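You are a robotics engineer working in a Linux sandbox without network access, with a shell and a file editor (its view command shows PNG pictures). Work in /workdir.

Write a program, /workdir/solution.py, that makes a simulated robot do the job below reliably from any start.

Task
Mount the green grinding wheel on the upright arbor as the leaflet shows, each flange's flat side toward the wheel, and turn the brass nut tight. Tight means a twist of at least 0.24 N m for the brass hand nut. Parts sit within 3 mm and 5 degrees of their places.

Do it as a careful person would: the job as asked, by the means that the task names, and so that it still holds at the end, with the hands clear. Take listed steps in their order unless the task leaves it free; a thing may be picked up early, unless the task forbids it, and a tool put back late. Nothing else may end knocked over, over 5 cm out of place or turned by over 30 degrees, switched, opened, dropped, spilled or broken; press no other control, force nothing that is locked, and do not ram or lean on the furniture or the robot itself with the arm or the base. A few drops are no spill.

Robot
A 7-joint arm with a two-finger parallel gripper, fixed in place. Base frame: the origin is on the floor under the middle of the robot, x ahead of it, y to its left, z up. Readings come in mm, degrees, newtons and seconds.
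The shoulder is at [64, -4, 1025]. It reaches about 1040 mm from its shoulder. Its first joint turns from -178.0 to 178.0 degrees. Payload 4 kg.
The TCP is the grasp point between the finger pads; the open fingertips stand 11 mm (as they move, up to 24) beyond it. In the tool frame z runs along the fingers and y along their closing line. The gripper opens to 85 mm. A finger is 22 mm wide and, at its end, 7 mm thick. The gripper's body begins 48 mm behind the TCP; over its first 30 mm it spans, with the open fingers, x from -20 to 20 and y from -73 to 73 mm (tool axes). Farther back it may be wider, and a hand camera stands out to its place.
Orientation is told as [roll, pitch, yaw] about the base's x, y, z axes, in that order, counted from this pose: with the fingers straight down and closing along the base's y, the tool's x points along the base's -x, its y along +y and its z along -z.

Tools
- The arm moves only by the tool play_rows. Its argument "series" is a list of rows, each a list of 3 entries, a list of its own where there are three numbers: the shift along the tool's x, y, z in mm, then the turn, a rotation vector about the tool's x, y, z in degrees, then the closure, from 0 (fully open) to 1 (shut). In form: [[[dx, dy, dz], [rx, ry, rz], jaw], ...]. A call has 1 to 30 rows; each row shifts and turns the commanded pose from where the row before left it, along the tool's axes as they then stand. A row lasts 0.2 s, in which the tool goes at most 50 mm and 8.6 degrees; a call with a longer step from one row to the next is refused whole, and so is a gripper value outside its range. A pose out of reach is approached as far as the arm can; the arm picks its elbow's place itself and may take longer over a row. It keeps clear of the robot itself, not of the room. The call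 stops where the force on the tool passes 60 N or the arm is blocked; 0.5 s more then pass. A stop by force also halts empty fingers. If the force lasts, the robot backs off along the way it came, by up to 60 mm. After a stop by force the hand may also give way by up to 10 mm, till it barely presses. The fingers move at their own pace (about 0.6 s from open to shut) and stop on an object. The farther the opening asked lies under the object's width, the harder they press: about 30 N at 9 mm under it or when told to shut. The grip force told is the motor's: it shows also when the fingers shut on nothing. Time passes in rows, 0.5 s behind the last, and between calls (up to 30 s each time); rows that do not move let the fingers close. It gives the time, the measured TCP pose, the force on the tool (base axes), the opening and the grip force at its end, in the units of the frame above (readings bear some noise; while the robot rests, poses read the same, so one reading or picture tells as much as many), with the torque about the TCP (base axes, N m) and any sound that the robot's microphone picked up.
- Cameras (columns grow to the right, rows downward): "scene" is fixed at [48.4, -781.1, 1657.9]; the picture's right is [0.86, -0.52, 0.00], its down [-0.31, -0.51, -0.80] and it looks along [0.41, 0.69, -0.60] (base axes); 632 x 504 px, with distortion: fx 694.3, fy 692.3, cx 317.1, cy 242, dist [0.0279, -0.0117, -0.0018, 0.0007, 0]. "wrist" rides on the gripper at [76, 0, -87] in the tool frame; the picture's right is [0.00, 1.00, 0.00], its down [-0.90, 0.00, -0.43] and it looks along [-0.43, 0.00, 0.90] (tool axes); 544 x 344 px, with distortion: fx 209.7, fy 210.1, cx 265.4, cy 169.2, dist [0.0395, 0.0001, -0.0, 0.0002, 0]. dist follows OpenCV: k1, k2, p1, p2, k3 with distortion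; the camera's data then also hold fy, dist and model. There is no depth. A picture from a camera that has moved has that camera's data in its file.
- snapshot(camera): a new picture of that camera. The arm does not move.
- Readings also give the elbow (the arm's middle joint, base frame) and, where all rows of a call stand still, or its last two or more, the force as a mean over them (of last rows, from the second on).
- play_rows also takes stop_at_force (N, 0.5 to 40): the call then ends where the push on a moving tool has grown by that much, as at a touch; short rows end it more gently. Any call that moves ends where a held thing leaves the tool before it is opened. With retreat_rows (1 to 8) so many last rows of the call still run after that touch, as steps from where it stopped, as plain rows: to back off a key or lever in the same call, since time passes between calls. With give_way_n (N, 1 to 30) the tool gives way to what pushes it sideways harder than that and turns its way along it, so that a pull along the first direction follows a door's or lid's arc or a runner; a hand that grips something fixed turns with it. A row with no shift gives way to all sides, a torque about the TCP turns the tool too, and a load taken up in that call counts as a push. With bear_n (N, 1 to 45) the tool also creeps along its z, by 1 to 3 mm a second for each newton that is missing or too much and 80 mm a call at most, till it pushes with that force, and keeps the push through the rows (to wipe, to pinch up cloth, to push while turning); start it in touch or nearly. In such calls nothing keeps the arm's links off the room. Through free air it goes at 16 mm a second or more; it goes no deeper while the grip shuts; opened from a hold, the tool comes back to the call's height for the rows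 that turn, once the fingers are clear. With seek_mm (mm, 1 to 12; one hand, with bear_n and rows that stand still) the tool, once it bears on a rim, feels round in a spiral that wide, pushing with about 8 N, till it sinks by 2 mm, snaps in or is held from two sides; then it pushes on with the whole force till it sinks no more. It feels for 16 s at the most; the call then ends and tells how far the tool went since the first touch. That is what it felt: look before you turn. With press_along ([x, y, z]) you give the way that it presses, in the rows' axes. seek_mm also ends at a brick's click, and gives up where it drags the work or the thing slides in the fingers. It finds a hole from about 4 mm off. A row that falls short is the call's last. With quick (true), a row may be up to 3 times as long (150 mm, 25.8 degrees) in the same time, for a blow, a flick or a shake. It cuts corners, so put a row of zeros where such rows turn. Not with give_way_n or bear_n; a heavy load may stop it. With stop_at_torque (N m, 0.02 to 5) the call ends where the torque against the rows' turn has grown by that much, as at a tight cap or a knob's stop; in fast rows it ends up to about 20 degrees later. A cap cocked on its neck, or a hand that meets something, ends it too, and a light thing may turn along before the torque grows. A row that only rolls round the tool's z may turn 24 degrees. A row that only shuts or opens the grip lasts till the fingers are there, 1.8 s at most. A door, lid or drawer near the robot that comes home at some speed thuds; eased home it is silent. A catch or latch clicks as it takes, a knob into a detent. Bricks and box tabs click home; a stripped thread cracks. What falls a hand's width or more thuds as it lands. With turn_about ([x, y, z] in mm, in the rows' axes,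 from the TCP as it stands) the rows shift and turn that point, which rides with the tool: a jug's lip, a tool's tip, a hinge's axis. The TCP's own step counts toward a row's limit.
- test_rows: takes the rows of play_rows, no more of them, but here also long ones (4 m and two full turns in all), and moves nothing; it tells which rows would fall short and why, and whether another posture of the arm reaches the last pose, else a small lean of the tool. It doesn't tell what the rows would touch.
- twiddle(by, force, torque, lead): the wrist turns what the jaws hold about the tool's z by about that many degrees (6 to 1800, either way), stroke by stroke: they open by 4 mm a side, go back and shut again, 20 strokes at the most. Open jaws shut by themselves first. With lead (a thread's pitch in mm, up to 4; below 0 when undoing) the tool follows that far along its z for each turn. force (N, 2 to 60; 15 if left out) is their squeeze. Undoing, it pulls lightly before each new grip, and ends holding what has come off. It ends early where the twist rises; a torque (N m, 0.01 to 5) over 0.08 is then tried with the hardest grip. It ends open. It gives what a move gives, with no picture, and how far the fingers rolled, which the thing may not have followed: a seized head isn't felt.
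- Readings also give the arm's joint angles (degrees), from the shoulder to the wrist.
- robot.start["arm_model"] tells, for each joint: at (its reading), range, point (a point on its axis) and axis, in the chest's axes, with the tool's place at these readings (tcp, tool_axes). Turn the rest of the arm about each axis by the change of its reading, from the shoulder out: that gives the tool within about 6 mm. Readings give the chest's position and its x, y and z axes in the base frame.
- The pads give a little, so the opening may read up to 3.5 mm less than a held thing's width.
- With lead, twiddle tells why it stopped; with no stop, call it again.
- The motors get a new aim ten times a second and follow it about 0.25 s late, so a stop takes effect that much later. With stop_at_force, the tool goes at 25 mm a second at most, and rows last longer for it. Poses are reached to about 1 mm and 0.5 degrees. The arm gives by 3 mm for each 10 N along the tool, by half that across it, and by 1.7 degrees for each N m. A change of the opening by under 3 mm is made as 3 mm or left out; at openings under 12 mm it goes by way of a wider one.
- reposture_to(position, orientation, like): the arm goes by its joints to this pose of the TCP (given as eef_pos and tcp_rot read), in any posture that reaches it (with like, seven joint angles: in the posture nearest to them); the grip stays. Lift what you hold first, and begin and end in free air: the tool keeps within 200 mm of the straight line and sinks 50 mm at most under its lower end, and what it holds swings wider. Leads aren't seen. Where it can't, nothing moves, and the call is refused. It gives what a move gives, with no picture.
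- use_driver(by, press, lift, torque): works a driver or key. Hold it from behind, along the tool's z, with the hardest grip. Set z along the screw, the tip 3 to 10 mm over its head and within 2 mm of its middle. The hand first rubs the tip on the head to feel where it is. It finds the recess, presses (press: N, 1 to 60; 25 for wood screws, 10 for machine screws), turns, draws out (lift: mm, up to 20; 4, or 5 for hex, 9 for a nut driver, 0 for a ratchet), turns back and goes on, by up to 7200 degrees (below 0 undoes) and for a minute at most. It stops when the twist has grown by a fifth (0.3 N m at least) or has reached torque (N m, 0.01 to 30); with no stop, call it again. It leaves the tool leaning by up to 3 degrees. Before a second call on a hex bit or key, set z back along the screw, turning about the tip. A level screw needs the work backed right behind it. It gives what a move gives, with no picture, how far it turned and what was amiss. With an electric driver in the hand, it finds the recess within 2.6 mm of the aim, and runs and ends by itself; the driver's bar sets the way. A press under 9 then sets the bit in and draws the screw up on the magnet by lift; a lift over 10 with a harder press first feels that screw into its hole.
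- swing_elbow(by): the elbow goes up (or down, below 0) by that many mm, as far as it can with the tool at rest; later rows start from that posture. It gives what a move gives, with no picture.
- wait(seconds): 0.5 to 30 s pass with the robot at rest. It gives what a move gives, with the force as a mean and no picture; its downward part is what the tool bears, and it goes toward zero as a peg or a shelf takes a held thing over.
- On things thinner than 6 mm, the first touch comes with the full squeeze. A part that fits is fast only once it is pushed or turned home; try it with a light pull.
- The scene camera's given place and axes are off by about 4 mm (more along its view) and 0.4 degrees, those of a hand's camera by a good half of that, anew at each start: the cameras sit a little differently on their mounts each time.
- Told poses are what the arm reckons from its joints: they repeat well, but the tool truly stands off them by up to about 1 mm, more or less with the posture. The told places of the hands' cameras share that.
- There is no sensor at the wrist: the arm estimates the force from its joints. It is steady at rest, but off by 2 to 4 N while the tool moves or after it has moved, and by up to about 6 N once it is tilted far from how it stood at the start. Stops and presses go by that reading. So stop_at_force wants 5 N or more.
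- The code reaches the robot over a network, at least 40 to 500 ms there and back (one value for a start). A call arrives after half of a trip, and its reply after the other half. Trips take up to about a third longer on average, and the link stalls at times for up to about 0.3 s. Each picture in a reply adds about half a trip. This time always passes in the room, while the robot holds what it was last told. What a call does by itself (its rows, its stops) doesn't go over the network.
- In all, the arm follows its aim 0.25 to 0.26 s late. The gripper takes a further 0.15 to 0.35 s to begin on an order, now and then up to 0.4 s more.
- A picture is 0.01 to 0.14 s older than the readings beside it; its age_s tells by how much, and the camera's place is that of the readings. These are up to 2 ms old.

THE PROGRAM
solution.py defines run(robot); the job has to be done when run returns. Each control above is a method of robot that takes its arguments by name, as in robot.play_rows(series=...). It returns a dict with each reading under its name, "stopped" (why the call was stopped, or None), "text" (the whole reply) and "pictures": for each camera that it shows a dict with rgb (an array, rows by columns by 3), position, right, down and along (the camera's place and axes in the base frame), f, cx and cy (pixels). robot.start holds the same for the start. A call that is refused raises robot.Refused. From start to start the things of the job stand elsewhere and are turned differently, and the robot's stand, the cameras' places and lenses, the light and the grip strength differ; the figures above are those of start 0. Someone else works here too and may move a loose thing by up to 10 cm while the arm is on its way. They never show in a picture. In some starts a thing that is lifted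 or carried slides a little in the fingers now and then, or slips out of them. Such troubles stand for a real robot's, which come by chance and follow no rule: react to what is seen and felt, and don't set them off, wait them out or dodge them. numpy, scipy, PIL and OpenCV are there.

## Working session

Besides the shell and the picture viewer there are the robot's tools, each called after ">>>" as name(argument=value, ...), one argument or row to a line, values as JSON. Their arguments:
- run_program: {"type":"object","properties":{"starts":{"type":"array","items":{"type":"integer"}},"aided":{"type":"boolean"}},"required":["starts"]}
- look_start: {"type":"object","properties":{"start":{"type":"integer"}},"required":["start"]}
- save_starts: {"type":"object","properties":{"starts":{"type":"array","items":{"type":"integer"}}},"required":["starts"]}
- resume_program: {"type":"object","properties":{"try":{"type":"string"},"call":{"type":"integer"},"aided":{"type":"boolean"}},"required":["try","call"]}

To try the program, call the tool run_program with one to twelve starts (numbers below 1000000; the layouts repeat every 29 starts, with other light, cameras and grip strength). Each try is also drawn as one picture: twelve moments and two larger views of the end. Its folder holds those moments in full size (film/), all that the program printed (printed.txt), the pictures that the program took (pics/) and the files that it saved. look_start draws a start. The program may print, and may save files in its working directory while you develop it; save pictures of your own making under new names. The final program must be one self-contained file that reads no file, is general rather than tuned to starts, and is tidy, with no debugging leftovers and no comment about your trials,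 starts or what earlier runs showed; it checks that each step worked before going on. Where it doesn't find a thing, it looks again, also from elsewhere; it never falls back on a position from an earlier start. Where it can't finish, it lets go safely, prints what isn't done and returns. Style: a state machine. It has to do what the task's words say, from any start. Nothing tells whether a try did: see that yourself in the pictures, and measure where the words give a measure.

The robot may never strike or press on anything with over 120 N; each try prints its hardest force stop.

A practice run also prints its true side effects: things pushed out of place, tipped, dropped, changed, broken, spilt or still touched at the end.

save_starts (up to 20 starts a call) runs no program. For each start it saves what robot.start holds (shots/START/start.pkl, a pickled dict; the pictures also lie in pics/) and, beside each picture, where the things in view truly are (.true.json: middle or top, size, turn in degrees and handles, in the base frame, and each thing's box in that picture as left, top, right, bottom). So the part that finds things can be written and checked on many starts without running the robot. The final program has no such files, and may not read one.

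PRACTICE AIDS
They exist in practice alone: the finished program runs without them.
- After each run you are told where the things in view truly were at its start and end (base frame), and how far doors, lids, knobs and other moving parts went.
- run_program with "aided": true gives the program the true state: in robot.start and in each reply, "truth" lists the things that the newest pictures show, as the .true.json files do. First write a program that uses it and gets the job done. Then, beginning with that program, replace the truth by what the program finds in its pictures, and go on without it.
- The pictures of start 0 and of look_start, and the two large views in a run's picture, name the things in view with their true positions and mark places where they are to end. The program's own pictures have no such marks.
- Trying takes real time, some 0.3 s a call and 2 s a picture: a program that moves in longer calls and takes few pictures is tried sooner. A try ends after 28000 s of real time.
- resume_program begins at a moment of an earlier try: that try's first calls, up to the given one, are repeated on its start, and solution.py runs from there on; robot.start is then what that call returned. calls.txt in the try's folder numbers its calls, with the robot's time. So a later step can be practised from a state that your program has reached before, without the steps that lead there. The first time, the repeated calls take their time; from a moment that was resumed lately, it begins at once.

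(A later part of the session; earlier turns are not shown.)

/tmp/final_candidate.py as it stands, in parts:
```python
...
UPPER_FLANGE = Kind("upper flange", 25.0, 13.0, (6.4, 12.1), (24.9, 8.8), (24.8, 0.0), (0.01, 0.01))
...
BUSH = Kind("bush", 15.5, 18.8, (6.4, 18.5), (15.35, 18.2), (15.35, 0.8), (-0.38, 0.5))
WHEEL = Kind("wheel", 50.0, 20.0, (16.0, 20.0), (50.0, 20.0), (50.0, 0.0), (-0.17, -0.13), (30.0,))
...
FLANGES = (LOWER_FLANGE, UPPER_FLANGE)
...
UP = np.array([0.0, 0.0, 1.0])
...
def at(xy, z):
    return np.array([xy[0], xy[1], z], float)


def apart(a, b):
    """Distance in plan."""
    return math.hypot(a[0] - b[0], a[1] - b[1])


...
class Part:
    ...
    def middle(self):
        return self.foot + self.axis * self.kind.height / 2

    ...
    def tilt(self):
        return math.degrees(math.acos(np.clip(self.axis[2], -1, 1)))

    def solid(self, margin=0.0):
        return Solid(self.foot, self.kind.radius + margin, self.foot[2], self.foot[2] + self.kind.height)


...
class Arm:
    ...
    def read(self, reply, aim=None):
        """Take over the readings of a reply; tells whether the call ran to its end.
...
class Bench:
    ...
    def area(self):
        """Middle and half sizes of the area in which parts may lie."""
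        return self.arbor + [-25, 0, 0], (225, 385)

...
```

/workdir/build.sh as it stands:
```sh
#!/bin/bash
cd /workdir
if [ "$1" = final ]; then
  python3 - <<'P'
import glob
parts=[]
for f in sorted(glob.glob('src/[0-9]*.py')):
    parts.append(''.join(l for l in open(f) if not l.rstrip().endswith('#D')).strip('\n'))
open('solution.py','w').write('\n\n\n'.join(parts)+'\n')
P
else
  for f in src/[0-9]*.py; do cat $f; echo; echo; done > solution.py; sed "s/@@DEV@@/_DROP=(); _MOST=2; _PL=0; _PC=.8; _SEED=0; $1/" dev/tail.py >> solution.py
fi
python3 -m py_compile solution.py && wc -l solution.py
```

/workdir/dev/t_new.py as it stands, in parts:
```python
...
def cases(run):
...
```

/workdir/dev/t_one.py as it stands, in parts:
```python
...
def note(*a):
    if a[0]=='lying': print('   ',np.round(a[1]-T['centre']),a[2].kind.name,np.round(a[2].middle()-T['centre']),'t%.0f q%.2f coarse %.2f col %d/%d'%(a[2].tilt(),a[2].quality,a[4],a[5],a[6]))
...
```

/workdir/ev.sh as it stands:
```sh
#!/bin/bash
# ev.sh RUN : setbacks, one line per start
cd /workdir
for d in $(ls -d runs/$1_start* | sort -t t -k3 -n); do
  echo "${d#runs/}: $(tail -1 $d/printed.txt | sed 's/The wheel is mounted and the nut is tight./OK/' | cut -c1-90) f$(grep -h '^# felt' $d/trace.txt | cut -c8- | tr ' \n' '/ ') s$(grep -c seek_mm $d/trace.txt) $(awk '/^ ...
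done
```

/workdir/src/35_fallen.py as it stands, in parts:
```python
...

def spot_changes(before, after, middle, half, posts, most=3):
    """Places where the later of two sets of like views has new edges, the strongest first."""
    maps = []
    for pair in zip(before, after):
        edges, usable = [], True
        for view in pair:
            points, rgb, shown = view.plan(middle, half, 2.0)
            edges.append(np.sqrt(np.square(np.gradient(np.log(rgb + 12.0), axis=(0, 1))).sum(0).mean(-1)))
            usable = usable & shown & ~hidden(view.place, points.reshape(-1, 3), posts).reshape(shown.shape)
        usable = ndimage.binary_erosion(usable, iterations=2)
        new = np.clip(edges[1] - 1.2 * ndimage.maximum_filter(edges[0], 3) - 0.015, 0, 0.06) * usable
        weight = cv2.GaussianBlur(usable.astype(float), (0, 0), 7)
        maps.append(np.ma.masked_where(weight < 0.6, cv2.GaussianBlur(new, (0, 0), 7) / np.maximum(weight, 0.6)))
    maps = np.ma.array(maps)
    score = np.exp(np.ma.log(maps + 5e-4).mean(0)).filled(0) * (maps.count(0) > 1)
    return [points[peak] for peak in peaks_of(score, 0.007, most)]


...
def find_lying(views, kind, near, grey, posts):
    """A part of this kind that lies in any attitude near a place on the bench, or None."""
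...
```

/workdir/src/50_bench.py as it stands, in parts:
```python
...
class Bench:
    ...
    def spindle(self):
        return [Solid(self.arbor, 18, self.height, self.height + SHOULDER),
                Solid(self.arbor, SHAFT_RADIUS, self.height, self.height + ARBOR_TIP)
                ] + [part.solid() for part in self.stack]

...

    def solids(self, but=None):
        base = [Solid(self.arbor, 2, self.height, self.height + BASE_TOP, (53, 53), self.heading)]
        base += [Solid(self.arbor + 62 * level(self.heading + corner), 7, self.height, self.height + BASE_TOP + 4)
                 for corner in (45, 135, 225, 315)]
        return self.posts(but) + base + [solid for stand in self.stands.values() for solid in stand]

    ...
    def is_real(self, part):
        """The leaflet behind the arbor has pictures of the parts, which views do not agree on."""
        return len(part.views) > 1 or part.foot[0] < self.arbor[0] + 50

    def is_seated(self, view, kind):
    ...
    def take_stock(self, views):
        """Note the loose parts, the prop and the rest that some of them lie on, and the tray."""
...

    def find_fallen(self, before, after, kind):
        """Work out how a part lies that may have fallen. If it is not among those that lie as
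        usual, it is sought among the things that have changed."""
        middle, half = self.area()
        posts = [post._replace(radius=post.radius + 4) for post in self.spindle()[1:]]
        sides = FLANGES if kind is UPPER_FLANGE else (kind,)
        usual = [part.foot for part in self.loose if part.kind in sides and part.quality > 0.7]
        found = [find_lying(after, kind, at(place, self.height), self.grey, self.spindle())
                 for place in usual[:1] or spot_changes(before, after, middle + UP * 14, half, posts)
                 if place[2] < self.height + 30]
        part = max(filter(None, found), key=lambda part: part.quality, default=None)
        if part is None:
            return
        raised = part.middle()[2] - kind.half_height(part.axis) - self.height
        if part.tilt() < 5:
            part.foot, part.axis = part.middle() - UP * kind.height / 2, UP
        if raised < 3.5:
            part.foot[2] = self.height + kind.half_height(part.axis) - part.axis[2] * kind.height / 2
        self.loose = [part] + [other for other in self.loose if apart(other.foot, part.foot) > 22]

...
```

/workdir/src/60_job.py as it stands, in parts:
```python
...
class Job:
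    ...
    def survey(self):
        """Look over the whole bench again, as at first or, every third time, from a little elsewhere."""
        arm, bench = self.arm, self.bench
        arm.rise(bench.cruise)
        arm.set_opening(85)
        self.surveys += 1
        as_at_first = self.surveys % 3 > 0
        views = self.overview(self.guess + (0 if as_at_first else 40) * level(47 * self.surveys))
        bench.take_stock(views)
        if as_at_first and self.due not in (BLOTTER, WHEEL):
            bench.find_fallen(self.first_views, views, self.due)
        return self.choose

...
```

```bash
cd /workdir/dev; cat t_new.py; grep -n "^def shows_colour" -A22 ../src/*.py; grep -n "^def peaks_of" -A14 ../src/*.py; cd ../runs; for r in 0[0-4]*; do [ -f $r/trace.txt ] && c=$(grep -c "^# lying" $r/trace.txt) && [ $c -gt 0 ] && echo -n "$r:$c "; done; du -sh /workdir/runs
```

```text
from lib import *
import re
N={'lower flange':'wheel flange','upper flange':'wheel flange','bush':'reducing bush','nut':'brass hand nut'}
def cases(run):
    for d in sorted(glob.glob(f'/workdir/runs/{run}_start*')):
        log,keep=dump(d.split('/')[-1]); mount,arbor,heading=keep['cal']; L=open(d+'/trace.txt').read().split('\n')
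        ref=[mkview(l,mount) for l in log.values() if l['state']=='measure_arbor'][:5]
        grey=bench_grey(*ref[2].plan(arbor-[60,0,0],(150,300),3.0)[1:]); n=0
        for l in L:
            if re.match(r'\d+ ',l): n=int(l.split()[0])
            if l=='# STATE carry': n0=n
            m=re.match(r'# SETBACK the (.*) has slipped',l)
            if m:
                kind=[k for k in KINDS if k.name==m.group(1)][0]
                later=[e for e in log.values() if e['tag']>n and e['state']=='survey'][:5]
                before=[t['centre'] for e in log.values() if e['tag']<=n0 for t in e.get('truth',[]) if t['name']==N[kind.name]]
                T=[t for e in later for t in e.get('truth',[]) if t['name']==N[kind.name] and t['centre'][2]<790 and all(np.linalg.norm(np.subtract(t['centre'],c))>2.5 for c in before)]
                if not T: continue
                b=Bench(arbor,heading,grey)
                for k in LEAFLET_ORDER[:LEAFLET_ORDER.index(kind)]: b.stack.append(Part(k,at(arbor,b.seat()),UP))
                yield f'{d[-2:]}:{n}',kind,b,ref,[mkview(e,mount) for e in later],T[0]
def new_edges(before, after, middle, half, posts):
    maps=[]
    for pair in zip(before, after):
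        edges=[]; usable=True
        for view in pair:
            points, rgb, shown = view.plan(middle, half, 2.0)
            log = np.log(rgb + 12.0)
            edges.append(np.sqrt(sum((np.gradient(log, axis=k) ** 2).mean(-1) for k in (0, 1))))
            usable = usable & shown
        usable = ndimage.binary_erosion(usable & ~hidden(view.place, points.reshape(-1, 3), posts).reshape(shown.shape), iterations=2)
        new = np.clip(edges[1] - 1.2 * ndimage.maximum_filter(edges[0], 3) - 0.015, 0, 0.06) * usable
        weight = cv2.GaussianBlur(usable.astype(float), (0, 0), 7)
        maps.append(np.ma.masked_where(weight < 0.6, cv2.GaussianBlur(new, (0, 0), 7) / np.maximum(weight, 0.6)))
    maps=np.ma.array(maps)
    score=np.exp(np.ma.log(maps+5e-4).mean(0)).filled(0)*(maps.count(0)>1)
    return points,score
if __name__=='__main__':
  ims=[]
  for name,kind,b,ref,cur,T in cases('022'):
    points,score=new_edges(ref,cur,b.arbor+[-25,0,14],(225,385),[s._replace(radius=s.radius+4) for s in b.spindle()[1:]])
    peaks=sorted(map(tuple,np.argwhere((score==ndimage.maximum_filter(score,25))&(score>.001))),key=lambda p:-score[p])[:3]
    print(name,kind.name[:5],T.get('tilt'),' '.join('%.1f@%.0f'%(1000*score[p],apart(points[p],T['centre'])) for p in peaks))
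../src/30_find.py:246:def shows_colour(view, part, grey, posts=()):
../src/30_find.py-247-    """Whether the view has the part's colour where its top or, from the side, its rim should be."""
../src/30_find.py-248-    kind = part.kind
../src/30_find.py-249-    if (view.place - part.foot) @ part.axis > kind.height + 15:
../src/30_find.py-250-        points = ring(part.foot + part.axis * kind.rim[1], 0.3 * kind.hole[0] + 0.7 * kind.radius, part.axis)[0]
../src/30_find.py-251-    else:
../src/30_find.py-252-        points = ring(part.middle(), 0.6 * kind.radius, part.axis)[0]
../src/30_find.py-253-    pixels = view.pixels(points)
../src/30_find.py-254-    seen = view.shows(pixels) & ~hidden(view.place, points, posts)
../src/30_find.py-255-    if seen.sum() < 10:
../src/30_find.py-256-        return False
../src/30_find.py-257-    tint = np.median(tint_of(view.colours(pixels[seen])), 0) - grey
../src/30_find.py-258-    note('tint', kind.name, tint)  #D
../src/30_find.py-259-    return np.linalg.norm(tint) < 0.3 if kind in FLANGES else bool(has_tint(tint, kind.tint))
../src/30_find.py-260-
../src/30_find.py-261-
../src/30_find.py-262-def fit_held(view, part, axes, posts=()):
../src/30_find.py-263-    """Where a part sits between the pads; it may have slid or tipped from where it was."""
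../src/30_find.py-264-    kind = part.kind
../src/30_find.py-265-
../src/30_find.py-266-    def pose(value):
../src/30_find.py-267-        axis = turn(axes[:, 1] * value[3]) @ part.axis
../src/30_find.py-268-        return part.middle() + axes @ value[:3] - axis * kind.height / 2, axis
../src/30_find.py:128:def peaks_of(score, least, most):
../src/30_find.py-129-    """Indices of the highest peaks of a map."""
../src/30_find.py-130-    peaks = np.argwhere((score == ndimage.maximum_filter(score, 25)) & (score > least))
../src/30_find.py-131-    return sorted(map(tuple, peaks), key=lambda peak: -score[peak])[:most]
../src/30_find.py-132-
../src/30_find.py-133-
../src/30_find.py-134-def spot_parts(view, kind, grey, middle, half, most=3):
../src/30_find.py-135-    """Likely places of the underside's middle for a part lying level at middle's height."""
../src/30_find.py-136-    top = (kind.hole[1] + kind.rim[1]) / 2
../src/30_find.py-137-    points, rgb, shown = view.plan(middle + UP * top, np.add(half, kind.radius + 4))
../src/30_find.py-138-    outer, inner = roundness(rgb, shown, (kind.rim[0], kind.hole[0]), 1.0)
../src/30_find.py-139-    n = int(kind.radius)
../src/30_find.py-140-    distance = np.hypot(*np.mgrid[-n:n + 1, -n:n + 1])
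../src/30_find.py-141-    face = ((distance > kind.hole[0] + 2) & (distance < kind.radius - 2)).astype(float)
../src/30_find.py-142-    coloured = (has_tint(tint_of(rgb) - grey, kind.tint) & shown & (rgb.max(-1) > 18)).astype(float)
023_start61:2 023_start63:3 023_start65:4 023_start66:13 023_start70:3 023_start71:22 025_start64:26 025_start66:6 025_start67:33 025_start68:4 025_start69:6 025_start71:30 026_start50:29 026_start62:1 026_start68:13 026_start69:1 026_start71:2 026_start72:27 026_start73:5 026_start74:1 027_start75:1 027_start76:1 027_start79:2 027_start80:1 027_start81:1 027_start82:1 027_start84:3 027_start85:1 028_start84:1 037_start212:1 037_start38:1 037_start83:2 041_start1009:1 041_start215:1 046_start19:1 046_start51:1 047_start42:1 047_start80:1 8.4G	/workdir/runs
```

```bash
cd /workdir; cp -r src dev/src_v3; python3 - <<'E'
p='src/50_bench.py'; s=open(p).read()
old=s[s.index("        found = [find_lying(after, kind"):s.index("        part = max(filter(None, found)")]
new='''        found = [find_lying(after, kind, at(place, self.height), self.grey, self.posts_round(place))
                 for place in usual[:1] or spot_changes(before, after, middle + UP * 14, half, posts)
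                 if place[2] < self.height + 30]
'''
s=s.replace(old,new)
s=s.replace('''    def solids(self, but=None):
''','''    def posts_round(self, place):
        """The round things that may hide what lies at a place."""
        return self.spindle() + [part.solid() for part in self.loose if apart(part.foot, place) > 30]

    def solids(self, but=None):
''')
open(p,'w').write(s)
p='src/35_fallen.py'; s=open(p).read()
s=s.replace("half, posts, most=3):","half, posts, most=5):")
open(p,'w').write(s)
E
cd dev; python3 t_replay.py 2>&1 | grep -E "^[0-9]|lying \[65"; cat > t_fall3.py <<'E'
from t_new import *
import lib, copy
def old(b):
    b.posts_round=lambda place: b.spindle(); return b
new_sc=lib.spot_changes
for run in sys.argv[1:]:
  try:
   for name,kind,b,ref,cur,T in cases(run):
    b.take_stock(cur); out=''
    for v in (0,1):
        c=copy.copy(b); c.loose=list(b.loose)
        lib.spot_changes=(lambda *a: new_sc(*a,most=3)) if v==0 else new_sc
        if v==0: old(c)
        first=c.loose[:1]; t=time.time(); c.find_fallen(ref,cur,kind)
        if c.loose[:1] and (not first or c.loose[0] is not first[0]):
            p=c.loose[0]; out+=' | %-5s t%3.0f e%5.1f q%.2f %2.0fs'%(p.kind.name[:5],p.tilt(),np.linalg.norm(p.middle()-T['centre']),p.quality,time.time()-t)
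        else: out+=' | none                      '
    print(run,name,kind.name[:5],T.get('tilt'),out,flush=True)
  except Exception as e: print(run,'ERR',repr(e)[:100])
E
(python3 t_fall3.py 022 026 > /tmp/f1.txt 2>&1 &); timeout 560 python3 t_fall3.py 023 025 027 047 > /tmp/f2.txt 2>&1; cat /tmp/f1.txt /tmp/f2.txt
```

```text
122 []
    lying [657.79  45.73 738.89] (array([653.9 ,  48.52, 754.28]), np.float64(0.7)) [ 0.52 -0.85  0.05] 0.6523386078314937 4 4
133 []
    lying [655.79  41.73 738.89] (array([663.12,  32.59, 753.88]), np.float64(0.59)) [-0.51  0.86  0.04] 0.5926561345680949 4 4
144 []
155 []
    lying [657.79  45.73 738.89] (array([653.79,  48.08, 752.81]), np.float64(0.78)) [ 0.51 -0.86  0.06] 0.6712370414444502 4 4
166 []
    lying [657.79  45.73 738.89] (array([653.52,  49.55, 755.86]), np.float64(0.66)) [ 0.55 -0.83  0.09] 0.6428011247625733 4 4
177 []
188 []
    lying [657.79  45.73 738.89] (array([653.7 ,  48.9 , 754.18]), np.float64(0.71)) [ 0.52 -0.85  0.03] 0.6607482783632508 4 4
199 []
    lying [657.79  45.73 738.89] (array([654.25,  47.5 , 754.43]), np.float64(0.74)) [ 0.52 -0.85  0.09] 0.641218998504975 4 4
210 []
221 []
    lying [657.79  45.73 738.89] (array([653.78,  48.63, 753.69]), np.float64(0.75)) [ 0.51 -0.86  0.06] 0.6709234028509445 4 4
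Still running in the background as job /tmp/bash_jobs.1000/76676e829b1f (pid 15653).
```

```bash
cat /tmp/f1.txt /tmp/f2.txt; ps aux | grep t_fall3 | head
```

```text
022 50:35 lower 180  | lower t  0 e  1.6 q0.51  4s | lower t  0 e  1.6 q0.51  4s
022 50:60 lower 180  | lower t  0 e  2.0 q0.61  4s | lower t  0 e  2.0 q0.61  4s
022 50:85 lower 19  | upper t 19 e  1.3 q0.40  4s | upper t 19 e  1.5 q0.42  4s
022 61:36 lower 180  | lower t  0 e  1.3 q0.67  4s | lower t  0 e  1.3 q0.67  4s
022 62:36 lower 180  | lower t  0 e  1.9 q0.62  3s | lower t  0 e  1.9 q0.62  4s
022 63:35 lower 0  | upper t  0 e  0.6 q0.57  4s | upper t  0 e  0.6 q0.57  4s
022 64:35 lower 180  | lower t  0 e  3.9 q0.61  4s | lower t  0 e  3.9 q0.61  4s
022 64:58 lower 180  | lower t  0 e  3.1 q0.57  3s | lower t  0 e  3.1 q0.57  4s
022 64:80 lower 180  | lower t  0 e  1.9 q0.58  3s | lower t  0 e  1.9 q0.58  4s
022 65:76 bush 90  | bush  t 89 e  1.4 q0.43  4s | bush  t 89 e  1.4 q0.43  8s
022 66:35 lower 90  | upper t 89 e  2.3 q0.27 10s | upper t 41 e320.9 q0.27 11s
022 67:36 lower 0  | upper t  0 e  2.5 q0.39  3s | upper t  0 e  2.5 q0.39  3s
022 68:36 lower 0  | upper t  0 e  1.7 q0.58  4s | upper t  0 e  1.7 q0.59  4s
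022 69:35 lower 180  | lower t  0 e  2.5 q0.60  4s | lower t  0 e  2.5 q0.60  4s
022 69:60 lower 180  | lower t  0 e  2.4 q0.62  4s | lower t  0 e  2.4 q0.62  4s
022 69:85 lower 180  | lower t  0 e  2.2 q0.65  4s | lower t  0 e  2.2 q0.65  4s
022 69:149 bush 180  | bush  t  0 e  2.9 q0.67  2s | bush  t  0 e  2.9 q0.67  2s
023 61:36 lower 180  | lower t  0 e  1.6 q0.67  4s | lower t  0 e  1.6 q0.67  4s
023 61:164 upper 0  | upper t  0 e  1.6 q0.56  4s | upper t  0 e  1.6 q0.56  4s
023 63:35 lower 180  | lower t  0 e  1.7 q0.64  3s | lower t  0 e  1.7 q0.64  4s
023 63:101 bush 0  | bush  t  0 e  1.8 q0.75  2s | bush  t  0 e  1.8 q0.75  2s
023 63:190 upper 0  | upper t  0 e  0.8 q0.53  4s | upper t  0 e  0.8 q0.53  4s
023 65:91 bush 0  | bush  t  0 e  2.4 q0.58  2s | bush  t  0 e  2.4 q0.58  2s
023 65:185 upper 0  | upper t  8 e  3.4 q0.51  2s | upper t  8 e  3.4 q0.51  2s
023 65:229 nut 0  | nut   t  0 e  1.6 q0.70  3s | nut   t  0 e  1.6 q0.70  3s
023 66:35 lower 0  | upper t  0 e  0.5 q0.39  3s | upper t  0 e  0.5 q0.39  3s
023 70:36 lower 180  | lower t  0 e  1.7 q0.58  3s | lower t  0 e  1.7 q0.58  3s
023 70:102 bush 0  | bush  t  0 e  0.7 q0.59  2s | bush  t  0 e  0.7 q0.59  2s
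023 70:212 nut 17  | nut   t 15 e  1.7 q0.70  2s | nut   t 15 e  1.7 q0.70  2s
023 71:35 lower 180  | lower t  0 e  2.2 q0.68  3s | lower t  0 e  2.2 q0.68  4s
023 71:101 bush 0  | bush  t  0 e  1.9 q0.61  2s | bush  t  0 e  1.9 q0.69  2s
025 64:35 lower 180  | lower t  0 e  3.1 q0.63  4s | lower t  0 e  3.1 q0.63  4s
025 64:116 bush 90  | bush  t 86 e  2.6 q0.45  5s | bush  t 86 e  2.6 q0.45  5s
025 64:235 upper 180  | lower t  0 e  3.0 q0.58  3s | lower t  0 e  3.0 q0.58  3s
025 64:306 nut 0  | nut   t  0 e  2.4 q0.65  3s | nut   t  0 e  2.4 q0.65  4s
agent    15666  0.0  0.0   7696  3268 ?        S    10:14   0:00 timeout 560 python3 t_fall3.py 023 025 027 047
agent    15734  0.0  0.0   4320  2636 ?        S    10:22   0:00 grep t_fall3
```

```bash
sleep 240; tail -n +18 /tmp/f1.txt; tail -n +18 /tmp/f2.txt; ps aux | grep -c "t_fall3"
```

```text
022 69:245 upper 0  | upper t  0 e  3.3 q0.54  4s | upper t  0 e  3.3 q0.54  4s
022 69:270 upper 180  | lower t  0 e  2.1 q0.65  4s | lower t  0 e  2.1 q0.65  4s
022 70:36 lower 160  | lower t 18 e  3.4 q0.66  3s | lower t 18 e  3.4 q0.66  4s
022 70:61 lower 180  | lower t  0 e  0.9 q0.61  4s | lower t  0 e  0.9 q0.61  4s
022 70:125 bush 90  | bush  t 88 e  1.4 q0.43  5s | bush  t 88 e  1.4 q0.43  5s
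022 71:35 lower 164  | upper t 16 e  5.1 q0.48  4s | upper t 16 e  5.0 q0.48  5s
022 71:60 lower 0  | upper t  0 e  1.4 q0.54  5s | upper t  0 e  1.4 q0.54  5s
026 50:140 upper 0  | upper t 16 e  7.2 q0.45  2s | upper t 16 e  7.2 q0.45  2s
026 50:217 nut 90  | nut   t 86 e  1.8 q0.34  6s | none                      
026 62:158 nut 0  | nut   t  0 e  1.5 q0.77  4s | nut   t  0 e  1.5 q0.77  4s
025 64:306 nut 0  | nut   t  0 e  2.4 q0.65  3s | nut   t  0 e  2.4 q0.65  4s
025 66:35 lower 180  | lower t  0 e  2.6 q0.67  3s | lower t  0 e  2.6 q0.67  4s
025 66:101 bush 0  | bush  t  0 e  2.4 q0.64  2s | bush  t  0 e  2.4 q0.64  2s
025 66:203 upper 0  | upper t  0 e  1.8 q0.54  4s | upper t  0 e  1.8 q0.54  4s
025 66:225 upper 0  | upper t  0 e  1.5 q0.52  4s | upper t  0 e  1.5 q0.52  4s
2
```

```bash
cd /workdir/dev; pkill -f t_fall3; cat > t_fall4.py <<'E'
from t_new import *
import lib, copy
for run in sys.argv[1:]:
   for name,kind,b,ref,cur,T in cases(run):
    tilt=T.get('tilt') or 0
    if min(tilt,180-tilt)<10: continue
    b.take_stock(cur)
    m,h=b.area(); P=spot_changes(ref,cur,m+UP*14,h,[p._replace(radius=p.radius+4) for p in b.spindle()[1:]],7)
    sides = FLANGES if kind is UPPER_FLANGE else (kind,)
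    usual=[p.foot for p in b.loose if p.kind in sides and p.quality>.7]
    print(run,name,kind.name,tilt,'usual',len(usual),'changes',[int(apart(p,T['centre'])) for p in P],'near',[(p.kind.name,int(apart(p.foot,T['centre'])),int(p.foot[2]),round(p.quality,2)) for p in b.loose if apart(p.foot,T['centre'])<110],flush=True)
    for k,pl in enumerate(P):
        o=[]
        for posts in (b.spindle(),b.posts_round(pl)):
            L=[]; lib.note=lambda *a: L.append(a) if a[0]=='lying' else None
            p=find_lying(cur,kind,at(pl,b.height),b.grey,posts)
            o.append('%s q%.2f c%.2f col %d/%d e%.0f'%('Y' if p else 'n',L[0][2].quality,L[0][4],L[0][5],L[0][6],np.linalg.norm(L[0][2].middle()-T['centre'])) if L else '-')
        if apart(pl,T['centre'])<30 or any(x[0]=='Y' for x in o): print('     ',k,' | '.join(o),flush=True)
E
(timeout 1500 python3 t_fall4.py 026 022 027 > /tmp/f1.txt 2>&1 &); timeout 570 python3 t_fall4.py 025 023 047 > /tmp/f2.txt 2>&1; cat /tmp/f1.txt /tmp/f2.txt
```

```text
026 50:217 nut 90 usual 0 changes [3, 109, 121, 89, 159, 170, 220] near [('wheel', 96, 770, np.float64(0.75)), ('wheel', 52, 770, np.float64(0.71))]
      0 Y q0.67 c0.51 col 3/3 e1 | n q0.69 c0.56 col 1/2 e1
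026 68:202 nut 90 usual 0 changes [529, 581, 498, 571, 649, 587, 557] near []
026 73:201 nut 90 usual 0 changes [106, 8, 170, 262, 173, 280, 101] near []
      1 Y q0.71 c0.38 col 3/3 e1 | Y q0.71 c0.38 col 3/3 e1
025 64:116 bush 90 usual 0 changes [1, 219, 142] near [('nut', 87, 741, np.float64(0.83))]
      0 Y q0.64 c0.70 col 5/5 e2 | Y q0.64 c0.70 col 5/5 e2
025 67:241 bush 90 usual 0 changes [210, 407, 420] near []
025 68:234 nut 158 usual 0 changes [5, 109, 110, 76, 146, 80, 150] near [('nut', 2, 740, np.float64(0.62))]
      0 Y q0.70 c0.86 col 3/3 e2 | Y q0.70 c0.86 col 3/3 e2
023 70:212 nut 17 usual 1 changes [4, 114, 78, 118, 185, 208, 155] near [('nut', 1, 740, np.float64(0.79))]
      0 Y q0.77 c0.89 col 2/3 e0 | Y q0.77 c0.89 col 2/3 e0
```

```bash
cd /workdir; cat /tmp/f1.txt | tail -n +6; for d in runs/02[3-8]_* runs/03[2567]_* runs/04[1567]_*; do [ -f $d/trace.txt ] && awk -v d=$(basename $d) '/^# STATE leave_wheel/{w=1} w&&/^# stock/{n=gsub(/<wheel/,"<wheel"); b=gsub(/<bush/,"<bush"); l=gsub(/<lower flange/,"&"); u=gsub(/<upper flange/,"&"); p=gsub(/<blotter/,"&"); t=gsub(/<nut/,"&"); s=s" w"n"b"b"l"l"u"u"p"p"n"t} END{if(s) print d, substr(s,1,110)}' $d/trace.txt; done; grep -n "^def scan" -A32 src/30_find.py
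```

```text
022 50:85 lower flange 19 usual 0 changes [0] near [('upper flange', 31, 740, np.float64(0.66)), ('upper flange', 2, 740, np.float64(0.61))]
023_start61  w0b0l0u1p0n1
023_start63  w0b0l0u1p0n1
023_start65  w0b0l0u1p1n2 w1b1l0u0p0n1
023_start70  w0b0l0u0p0n1
023_start71  w0b0l0u1p1n1 w0b1l0u2p1n1 w0b0l0u1p1n1 w0b0l1u0p0n1 w0b0l0u2p1n1 w0b0l0u0p1n1 w0b1l0u0p0n1 w0b0l0u0p1n1 w0b0l
025_start64  w1b0l1u0p0n1 w1b0l0u1p0n1 w1b0l0u1p0n1 w0b0l0u0p0n1 w1b0l0u0p0n0 w0b0l0u0p0n1 w1b0l0u0p0n0 w0b0l0u0p0n0 w1b0l
025_start66  w0b0l0u1p1n1 w0b0l0u1p0n1 w1b0l0u1p0n1 w0b0l0u1p0n1 w0b0l0u0p0n1
025_start68  w0b0l1u1p0n1 w0b0l2u0p0n1 w0b0l0u1p0n1
025_start69  w0b0l1u0p1n1 w0b0l0u1p0n1 w1b0l0u0p0n2
025_start71  w0b0l0u1p0n1 w0b0l0u1p0n1 w0b0l0u1p0n1 w0b0l0u0p0n0 w0b1l0u1p0n0 w0b0l0u0p0n1 w0b0l0u0p0n0 w0b1l0u0p0n0 w1b0l
026_start50  w1b0l0u1p0n1 w0b0l0u1p0n1 w0b0l0u1p0n1 w1b0l0u0p0n0 w0b0l0u0p0n0 w0b0l0u0p0n0 w0b0l0u0p0n0 w1b0l0u0p0n0 w0b0l
026_start62  w1b0l0u0p0n1
026_start68  w0b0l0u1p1n1 w0b0l0u1p0n1 w0b0l0u1p0n0 w0b0l0u0p0n0 w1b0l2u0p0n0 w0b0l0u2p0n0 w0b0l0u0p0n0
026_start69  w0b0l0u1p0n1 w0b0l0u1p0n1 w0b0l0u1p0n1
026_start71  w0b0l0u1p1n1 w0b0l0u0p0n1
026_start72  w0b0l0u0p0n0 w0b0l0u0p0n0 w0b0l0u0p0n0 w1b0l0u0p0n0 w1b0l0u0p0n0 w1b0l0u0p0n0 w0b0l0u0p0n0 w0b0l0u0p0n0 w1b0l
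026_start73  w0b0l0u1p0n1 w0b0l0u1p0n0 w1b0l0u1p0n1
026_start74  w0b0l0u1p1n1 w0b0l0u1p0n1
027_start79  w0b0l0u1p1n1 w0b0l0u0p0n1
027_start80  w0b0l0u1p0n1
027_start82  w0b0l0u1p0n1
027_start84  w0b0l0u1p0n1 w0b0l0u1p1n1 w0b0l0u1p0n1 w0b0l0u1p0n1
027_start85  w2b0l0u0p0n2
037_start38  w0b0l0u0p0n1
037_start83  w1b0l0u0p0n1 w1b0l0u0p0n1
041_start215  w0b0l0u0p0n1
046_start19  w0b0l0u1p0n1
046_start51  w0b0l0u1p0n1
047_start42  w0b1l0u2p0n1
183:def scan(views, grey, middle, half, posts, least=0.55):
184-    """The parts that lie round middle, the surest first."""
185-    fits = []
186-    for kind in KINDS[1:]:
187-        seeds = []
188-        for view, seat in itertools.product(views, kind.seats):
189-            for seed in spot_parts(view, kind, grey, middle + UP * seat, half):
190-                if all(np.linalg.norm(seed - other) > 6 for other in seeds):
191-                    seeds.append(seed)
192-        fits += [fit_flange(views, seed, posts) if kind in FLANGES else sight_part(views, kind, seed, posts)
193-                 for seed in seeds]
194-    parts = []
195-    for part in sorted(fits, key=lambda part: -part.quality):
196-        if part.quality > least and all(apart(part.foot, other.foot) > 25 for other in parts):
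197-            parts.append(part)
198-    return parts
199-
200-
201-def spot_tray(views, grey, middle, half):
202-    """The orange tray as a solid; its ground plan looks orange at the heights of both its foot and its rim."""
203-    tray = False
204-    for view in views:
205-        orange = True
206-        for height in (0, TRAY_HEIGHT):
207-            points, rgb, shown = view.plan(middle + UP * height, half, 3.0)
208-            orange = orange & has_tint(tint_of(rgb) - grey, TRAY_TINT) & shown
209-        tray = tray | orange
210-    labels, count = ndimage.label(ndimage.binary_opening(tray, iterations=2))
211-    sizes = np.bincount(labels.ravel())[1:]
212-    if count == 0 or sizes.max() < 800:
213-        return []
214-    centre, size, heading = cv2.minAreaRect(points[labels == sizes.argmax() + 1][:, :2].astype(np.float32))
215-    foot = middle[2]
```

```bash
cd /workdir; cat /tmp/f1.txt | tail -n +7; pkill -f t_fall4; python3 - <<'E'
p='src/35_fallen.py'; s=open(p).read()
s=s.replace("half, posts, most=5):","half, posts, most):")
open(p,'w').write(s)
p='src/50_bench.py'; s=open(p).read()
s=s.replace('''    def find_fallen(self, before, after, kind):
        """Work out how a part lies that may have fallen. If it is not among those that lie as
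        usual, it is sought among the things that have changed."""''','''    def find_fallen(self, before, after, kind, most):
        """Work out how a part lies that may have fallen. If it is not among those that lie as
        usual, it is sought at so many of the places that have changed."""''')
s=s.replace("middle + UP * 14, half, posts)\n","middle + UP * 14, half, posts, most)\n")
s=s.replace('''        """The leaflet behind the arbor has pictures of the parts, which views do not agree on."""
        return len(part.views) > 1 or part.foot[0] < self.arbor[0] + 50
''','''        """There is one bush and one wheel only. The leaflet behind the arbor has pictures of the
        parts, which views do not agree on."""
        if part.kind in (BUSH, WHEEL) and any(mounted.kind is part.kind for mounted in self.stack):
            return False
        return len(part.views) > 1 or part.foot[0] < self.arbor[0] + 50
''')
open(p,'w').write(s)
p='src/60_job.py'; s=open(p).read()
s=s.replace("bench.find_fallen(self.first_views, views, self.due)","bench.find_fallen(self.first_views, views, self.due, 2 + self.surveys)")
open(p,'w').write(s)
E
diff -r dev/src_v3 src; cd dev; cat > t_fall5.py <<'E'
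from t_new import *
import lib, copy
for run,pick in (('022',('66:35','65:76','70:125','50:85')),('026',('50:217','73:201'))):
   for name,kind,b,ref,cur,T in cases(run):
    if name not in pick: continue
    b.take_stock(cur); out=''
    for most in (3,6):
        c=copy.copy(b); c.loose=list(b.loose); first=c.loose[:1]; c.find_fallen(ref,cur,kind,most)
        if c.loose[:1] and (not first or c.loose[0] is not first[0]):
            p=c.loose[0]; out+=' | %-5s t%3.0f e%5.1f q%.2f'%(p.kind.name[:5],p.tilt(),np.linalg.norm(p.middle()-T['centre']),p.quality)
        else: out+=' | none'
    print(run,name,kind.name[:5],T.get('tilt'),out,flush=True)
E
timeout 560 python3 t_fall5.py
```

```text
      0 Y q0.64 c0.62 col 5/5 e1 | Y q0.65 c0.64 col 5/5 e1
022 65:76 bush 90 usual 0 changes [2, 122, 245, 99, 288] near [('upper flange', 77, 739, np.float64(0.89)), ('bush', 1, 739, np.float64(0.57))]
      0 Y q0.67 c0.64 col 5/5 e3 | Y q0.67 c0.64 col 5/5 e3
diff -r dev/src_v3/35_fallen.py src/35_fallen.py
4c4
< def spot_changes(before, after, middle, half, posts, most=3):
---
> def spot_changes(before, after, middle, half, posts, most):
diff -r dev/src_v3/50_bench.py src/50_bench.py
52a53,56
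>     def posts_round(self, place):
>         """The round things that may hide what lies at a place."""
>         return self.spindle() + [part.solid() for part in self.loose if apart(part.foot, place) > 30]
> 
75c79,82
<         """The leaflet behind the arbor has pictures of the parts, which views do not agree on."""
---
>         """There is one bush and one wheel only. The leaflet behind the arbor has pictures of the
>         parts, which views do not agree on."""
>         if part.kind in (BUSH, WHEEL) and any(mounted.kind is part.kind for mounted in self.stack):
>             return False
107c114
<     def find_fallen(self, before, after, kind):
---
>     def find_fallen(self, before, after, kind, most):
109c116
<         usual, it is sought among the things that have changed."""
---
>         usual, it is sought at so many of the places that have changed."""
114,115c121,122
<         found = [find_lying(after, kind, at(place, self.height), self.grey, self.spindle())
<                  for place in usual[:1] or spot_changes(before, after, middle + UP * 14, half, posts)
---
>         found = [find_lying(after, kind, at(place, self.height), self.grey, self.posts_round(place))
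>                  for place in usual[:1] or spot_changes(before, after, middle + UP * 14, half, posts, most)
diff -r dev/src_v3/60_job.py src/60_job.py
125c125
<             bench.find_fallen(self.first_views, views, self.due)
---
>             bench.find_fallen(self.first_views, views, self.due, 2 + self.surveys)
022 50:85 lower 19  | upper t 19 e  1.5 q0.42 | upper t 19 e  1.5 q0.42
022 65:76 bush 90  | bush  t 89 e  1.4 q0.43 | bush  t 89 e  1.4 q0.43
022 66:35 lower 90  | upper t 89 e  2.3 q0.27 | upper t 41 e320.9 q0.27
022 70:125 bush 90  | bush  t 88 e  1.4 q0.43 | bush  t 88 e  1.4 q0.43
026 50:217 nut 90  | nut   t 86 e  1.8 q0.34 | nut   t 86 e  1.8 q0.34
026 73:201 nut 90  | nut   t 89 e  1.3 q0.27 | nut   t 89 e  1.3 q0.27
```

```bash
cd /workdir; sed -i 's/self.due, 2 + self.surveys)/self.due, 3 * (self.surveys % 3))/' src/60_job.py; sed -n 114,127p src/60_job.py; ./build.sh "_DROP=('bush','nut','upper flange'); _MOST=1; _PL=.5"
```

```text
    def survey(self):
        """Look over the whole bench again, as at first or, every third time, from a little elsewhere."""
        arm, bench = self.arm, self.bench
        arm.rise(bench.cruise)
        arm.set_opening(85)
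        self.surveys += 1
        as_at_first = self.surveys % 3 > 0
        views = self.overview(self.guess + (0 if as_at_first else 40) * level(47 * self.surveys))
        bench.take_stock(views)
        if as_at_first and self.due not in (BLOTTER, WHEEL):
            bench.find_fallen(self.first_views, views, self.due, 3 * (self.surveys % 3))
        return self.choose

1770 solution.py
```

>>> run_program(
  starts=[1024,85,83,64,69,1018],
  aided=true,
)

```text
start 1024: the program ran to its end; ended at 835 s after 287 calls; force stops 0; side effects: none; picture: runs/050_start1024/film.png
truly, at the start (base frame, mm): wheel flange middle [635.0, 428.0, 746.0], turned -107.0 degrees; paper blotter middle [457.0, 331.0, 758.0], turned -82.0 degrees; reducing bush middle [668.0, 10.0, 749.0], turned 137.0 degrees; green grinding wheel middle [613.0, 110.0, 780.0], turned -103.0 degrees; paper blotter middle [469.0, 241.0, 758.0], turned -82.0 degrees; wheel flange middle [463.0, 478.0, 747.0], turned 102.0 degrees; brass hand nut middle [493.0, 119.0, 748.0], turned -40.0 degrees; blotter rest middle [463.0, 286.0, 751.0], turned -82.0 degrees
truly, at the end (base frame, mm): paper blotter middle [635.0, 230.0, 824.0], turned -94.0 degrees; green grinding wheel middle [635.0, 230.0, 814.0], turned -120.0 degrees; wheel flange middle [635.0, 230.0, 831.0], turned 64.0 degrees; brass hand nut middle [635.0, 230.0, 846.0], turned 88.0 degrees; blotter rest middle [463.0, 286.0, 751.0], turned -82.0 degrees; round wooden prop middle [614.0, 110.0, 755.0], turned -103.0 degrees
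The wheel is mounted and the nut is tight.

start 85: the program ran to its end; ended at 1036 s after 322 calls; force stops 0; side effects: ar nut was dropped, not set down; ar flange high was dropped, not set down; picture: runs/050_start85/film.png
truly, at the start (base frame, mm): wheel flange middle [514.0, 377.0, 746.0], turned -102.0 degrees; paper blotter middle [454.0, 246.0, 758.0], turned -70.0 degrees; reducing bush middle [491.0, -21.0, 749.0], turned 2.0 degrees; green grinding wheel middle [549.0, -52.0, 780.0], turned -89.0 degrees; paper blotter middle [485.0, 162.0, 758.0], turned -70.0 degrees; wheel flange middle [552.0, 489.0, 747.0], turned -164.0 degrees; brass hand nut middle [614.0, 348.0, 748.0], turned 36.0 degrees; blotter rest middle [470.0, 204.0, 751.0], turned -70.0 degrees
truly, at the end (base frame, mm): paper blotter middle [635.0, 179.0, 824.0], turned -91.0 degrees; green grinding wheel middle [635.0, 180.0, 814.0], turned -93.0 degrees; wheel flange middle [635.0, 180.0, 831.0], turned 135.0 degrees; brass hand nut middle [635.0, 180.0, 846.0], turned -88.0 degrees; blotter rest middle [470.0, 204.0, 751.0], turned -70.0 degrees; round wooden prop middle [551.0, -53.0, 755.0], turned -88.0 degrees; arbor leaflet middle [812.0, 131.0, 873.0], turned -93.0 degrees
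The wheel is mounted and the nut is tight.

start 83: the program ran to its end; ended at 876 s after 285 calls; force stops 0; side effects: none; picture: runs/050_start83/film.png
truly, at the start (base frame, mm): wheel flange middle [500.0, 277.0, 746.0], turned -72.0 degrees; paper blotter middle [463.0, 97.0, 758.0], turned -97.0 degrees; reducing bush middle [651.0, 147.0, 749.0], turned -141.0 degrees; green grinding wheel middle [566.0, -181.0, 780.0], turned -56.0 degrees; paper blotter middle [452.0, 8.0, 758.0], turned -97.0 degrees; wheel flange middle [665.0, 230.0, 747.0], turned -78.0 degrees; brass hand nut middle [618.0, -59.0, 748.0], turned 42.0 degrees; blotter rest middle [457.0, 52.0, 751.0], turned -97.0 degrees
truly, at the end (base frame, mm): paper blotter middle [635.0, 30.0, 824.0], turned -89.0 degrees; green grinding wheel middle [636.0, 30.0, 814.0], turned -51.0 degrees; wheel flange middle [635.0, 30.0, 831.0], turned 42.0 degrees; brass hand nut middle [635.0, 30.0, 846.0], turned 28.0 degrees; blotter rest middle [457.0, 52.0, 751.0], turned -97.0 degrees; round wooden prop middle [566.0, -181.0, 755.0], turned -56.0 degrees
The wheel is mounted and the nut is tight.

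start 64: the program ran to its end; ended at 825 s after 274 calls; force stops 0; side effects: none; picture: runs/050_start64/film.png
truly, at the start (base frame, mm): wheel flange middle [511.0, 347.0, 746.0], turned -70.0 degrees; paper blotter middle [400.0, 231.0, 758.0], turned -81.0 degrees; reducing bush middle [391.0, 65.0, 749.0], turned 68.0 degrees; green grinding wheel middle [591.0, -61.0, 780.0], turned -59.0 degrees; paper blotter middle [414.0, 142.0, 758.0], turned -81.0 degrees; wheel flange middle [620.0, 272.0, 747.0], turned -93.0 degrees; brass hand nut middle [434.0, -86.0, 748.0], turned 79.0 degrees; blotter rest middle [407.0, 187.0, 751.0], turned -81.0 degrees; round wooden prop middle [591.0, -61.0, 755.0], turned -59.0 degrees
truly, at the end (base frame, mm): paper blotter middle [585.0, 130.0, 824.0], turned -95.0 degrees; green grinding wheel middle [586.0, 130.0, 814.0], turned -60.0 degrees; wheel flange middle [585.0, 130.0, 831.0], turned 13.0 degrees; brass hand nut middle [585.0, 130.0, 846.0], turned 78.0 degrees; blotter rest middle [407.0, 187.0, 751.0], turned -81.0 degrees; round wooden prop middle [592.0, -62.0, 755.0], turned -59.0 degrees; arbor leaflet middle [832.0, 135.0, 873.0], turned -103.0 degrees
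The wheel is mounted and the nut is tight.

start 69: the program ran to its end; ended at 793 s after 270 calls; force stops 0; side effects: none; picture: runs/050_start69/film.png
truly, at the start (base frame, mm): wheel flange middle [684.0, 332.0, 746.0], turned -61.0 degrees; paper blotter middle [563.0, 222.0, 758.0], turned -87.0 degrees; reducing bush middle [752.0, -49.0, 749.0], turned 172.0 degrees; green grinding wheel middle [641.0, 1.0, 780.0], turned -87.0 degrees; paper blotter middle [568.0, 132.0, 758.0], turned -87.0 degrees; wheel flange middle [643.0, 423.0, 747.0], turned 146.0 degrees; brass hand nut middle [657.0, 131.0, 748.0], turned 124.0 degrees
truly, at the end (base frame, mm): paper blotter middle [735.0, 130.0, 824.0], turned -89.0 degrees; green grinding wheel middle [736.0, 130.0, 814.0], turned -93.0 degrees; wheel flange middle [735.0, 130.0, 831.0], turned 137.0 degrees; brass hand nut middle [735.0, 130.0, 846.0], turned 52.0 degrees; blotter rest middle [565.0, 177.0, 751.0], turned -87.0 degrees; round wooden prop middle [641.0, 1.0, 755.0], turned -87.0 degrees
The wheel is mounted and the nut is tight.

start 1018: the program ran to its end; ended at 909 s after 313 calls; force stops 0; side effects: none; picture: runs/050_start1018/film.png
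truly, at the start (base frame, mm): wheel flange middle [524.0, 331.0, 746.0], turned -87.0 degrees; paper blotter middle [453.0, 207.0, 758.0], turned -72.0 degrees; reducing bush middle [664.0, 89.0, 749.0], turned 82.0 degrees; green grinding wheel middle [632.0, -14.0, 780.0], turned -90.0 degrees; paper blotter middle [480.0, 122.0, 758.0], turned -72.0 degrees; wheel flange middle [430.0, 409.0, 747.0], turned 52.0 degrees; brass hand nut middle [509.0, 47.0, 748.0], turned -176.0 degrees; blotter rest middle [467.0, 165.0, 751.0], turned -72.0 degrees
truly, at the end (base frame, mm): paper blotter middle [634.0, 180.0, 824.0], turned -98.0 degrees; green grinding wheel middle [635.0, 179.0, 814.0], turned -79.0 degrees; wheel flange middle [635.0, 180.0, 831.0], turned 10.0 degrees; brass hand nut middle [635.0, 180.0, 846.0], turned 169.0 degrees; blotter rest middle [467.0, 165.0, 751.0], turned -72.0 degrees; round wooden prop middle [632.0, -14.0, 755.0], turned -91.0 degrees; arbor leaflet middle [874.0, 124.0, 873.0], turned -75.0 degrees
The wheel is mounted and the nut is tight.
```

```bash
cd /workdir; grep -h "^# DROP" runs/050_start85/trace.txt; W=330 ./ev.sh 050; ./build.sh final; grep -c "note(\|_STATE\|#D\|truth\|_DROP" solution.py; awk 'length>116' solution.py | wc -l; cp solution.py dev/final_v4.py
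```

```text
# DROP bush lift 4 7
# DROP upper flange carry 9 12
# DROP nut carry 2 6
050_start64: OK f1+2/2  s0 [74 bush has slipped][79 bush is not on the arbor][165 upper flange has slipped][170 upper flange is not on the arbor][211 nut has slipped][216 nut is not on the arbor]
050_start69: OK f1+2/1  s0 [76 bush has slipped][81 bush is not on the arbor][165 upper flange has slipped][170 upper flange is not on the arbor][211 nut has slipped][216 nut is not on the arbor]
050_start83: OK f1+2/1  s0 [73 bush has slipped][77 bush is not on the arbor][91 bush has been moved][180 upper flange has slipped][185 upper flange is not on the arbor][226 nut has slipped][231 nut is not on the arbor]
050_start85: OK f1+0/7  s0 [75 bush has slipped][80 bush is not on the arbor][167 upper flange has slipped][172 upper flange is not on the arbor][200 upper flange does not lie right side up][239 nut has slipped][244 nut is not on the arbor]
050_start1018: OK f1+0/7  s0 [75 bush has slipped][80 bush is not on the arbor][164 upper flange has slipped][169 upper flange is not on the arbor][187 upper flange has slipped][191 upper flange is not on the arbor][230 nut has slipped][235 nut is not on the arbor]
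050_start1024: OK f1+2/3  s0 [74 bush has slipped][78 bush is not on the arbor][180 nut has slipped][185 nut is not on the arbor][205 nut has slipped][210 nut is not on the arbor][224 nut has been moved]
1689 solution.py
0
0
```

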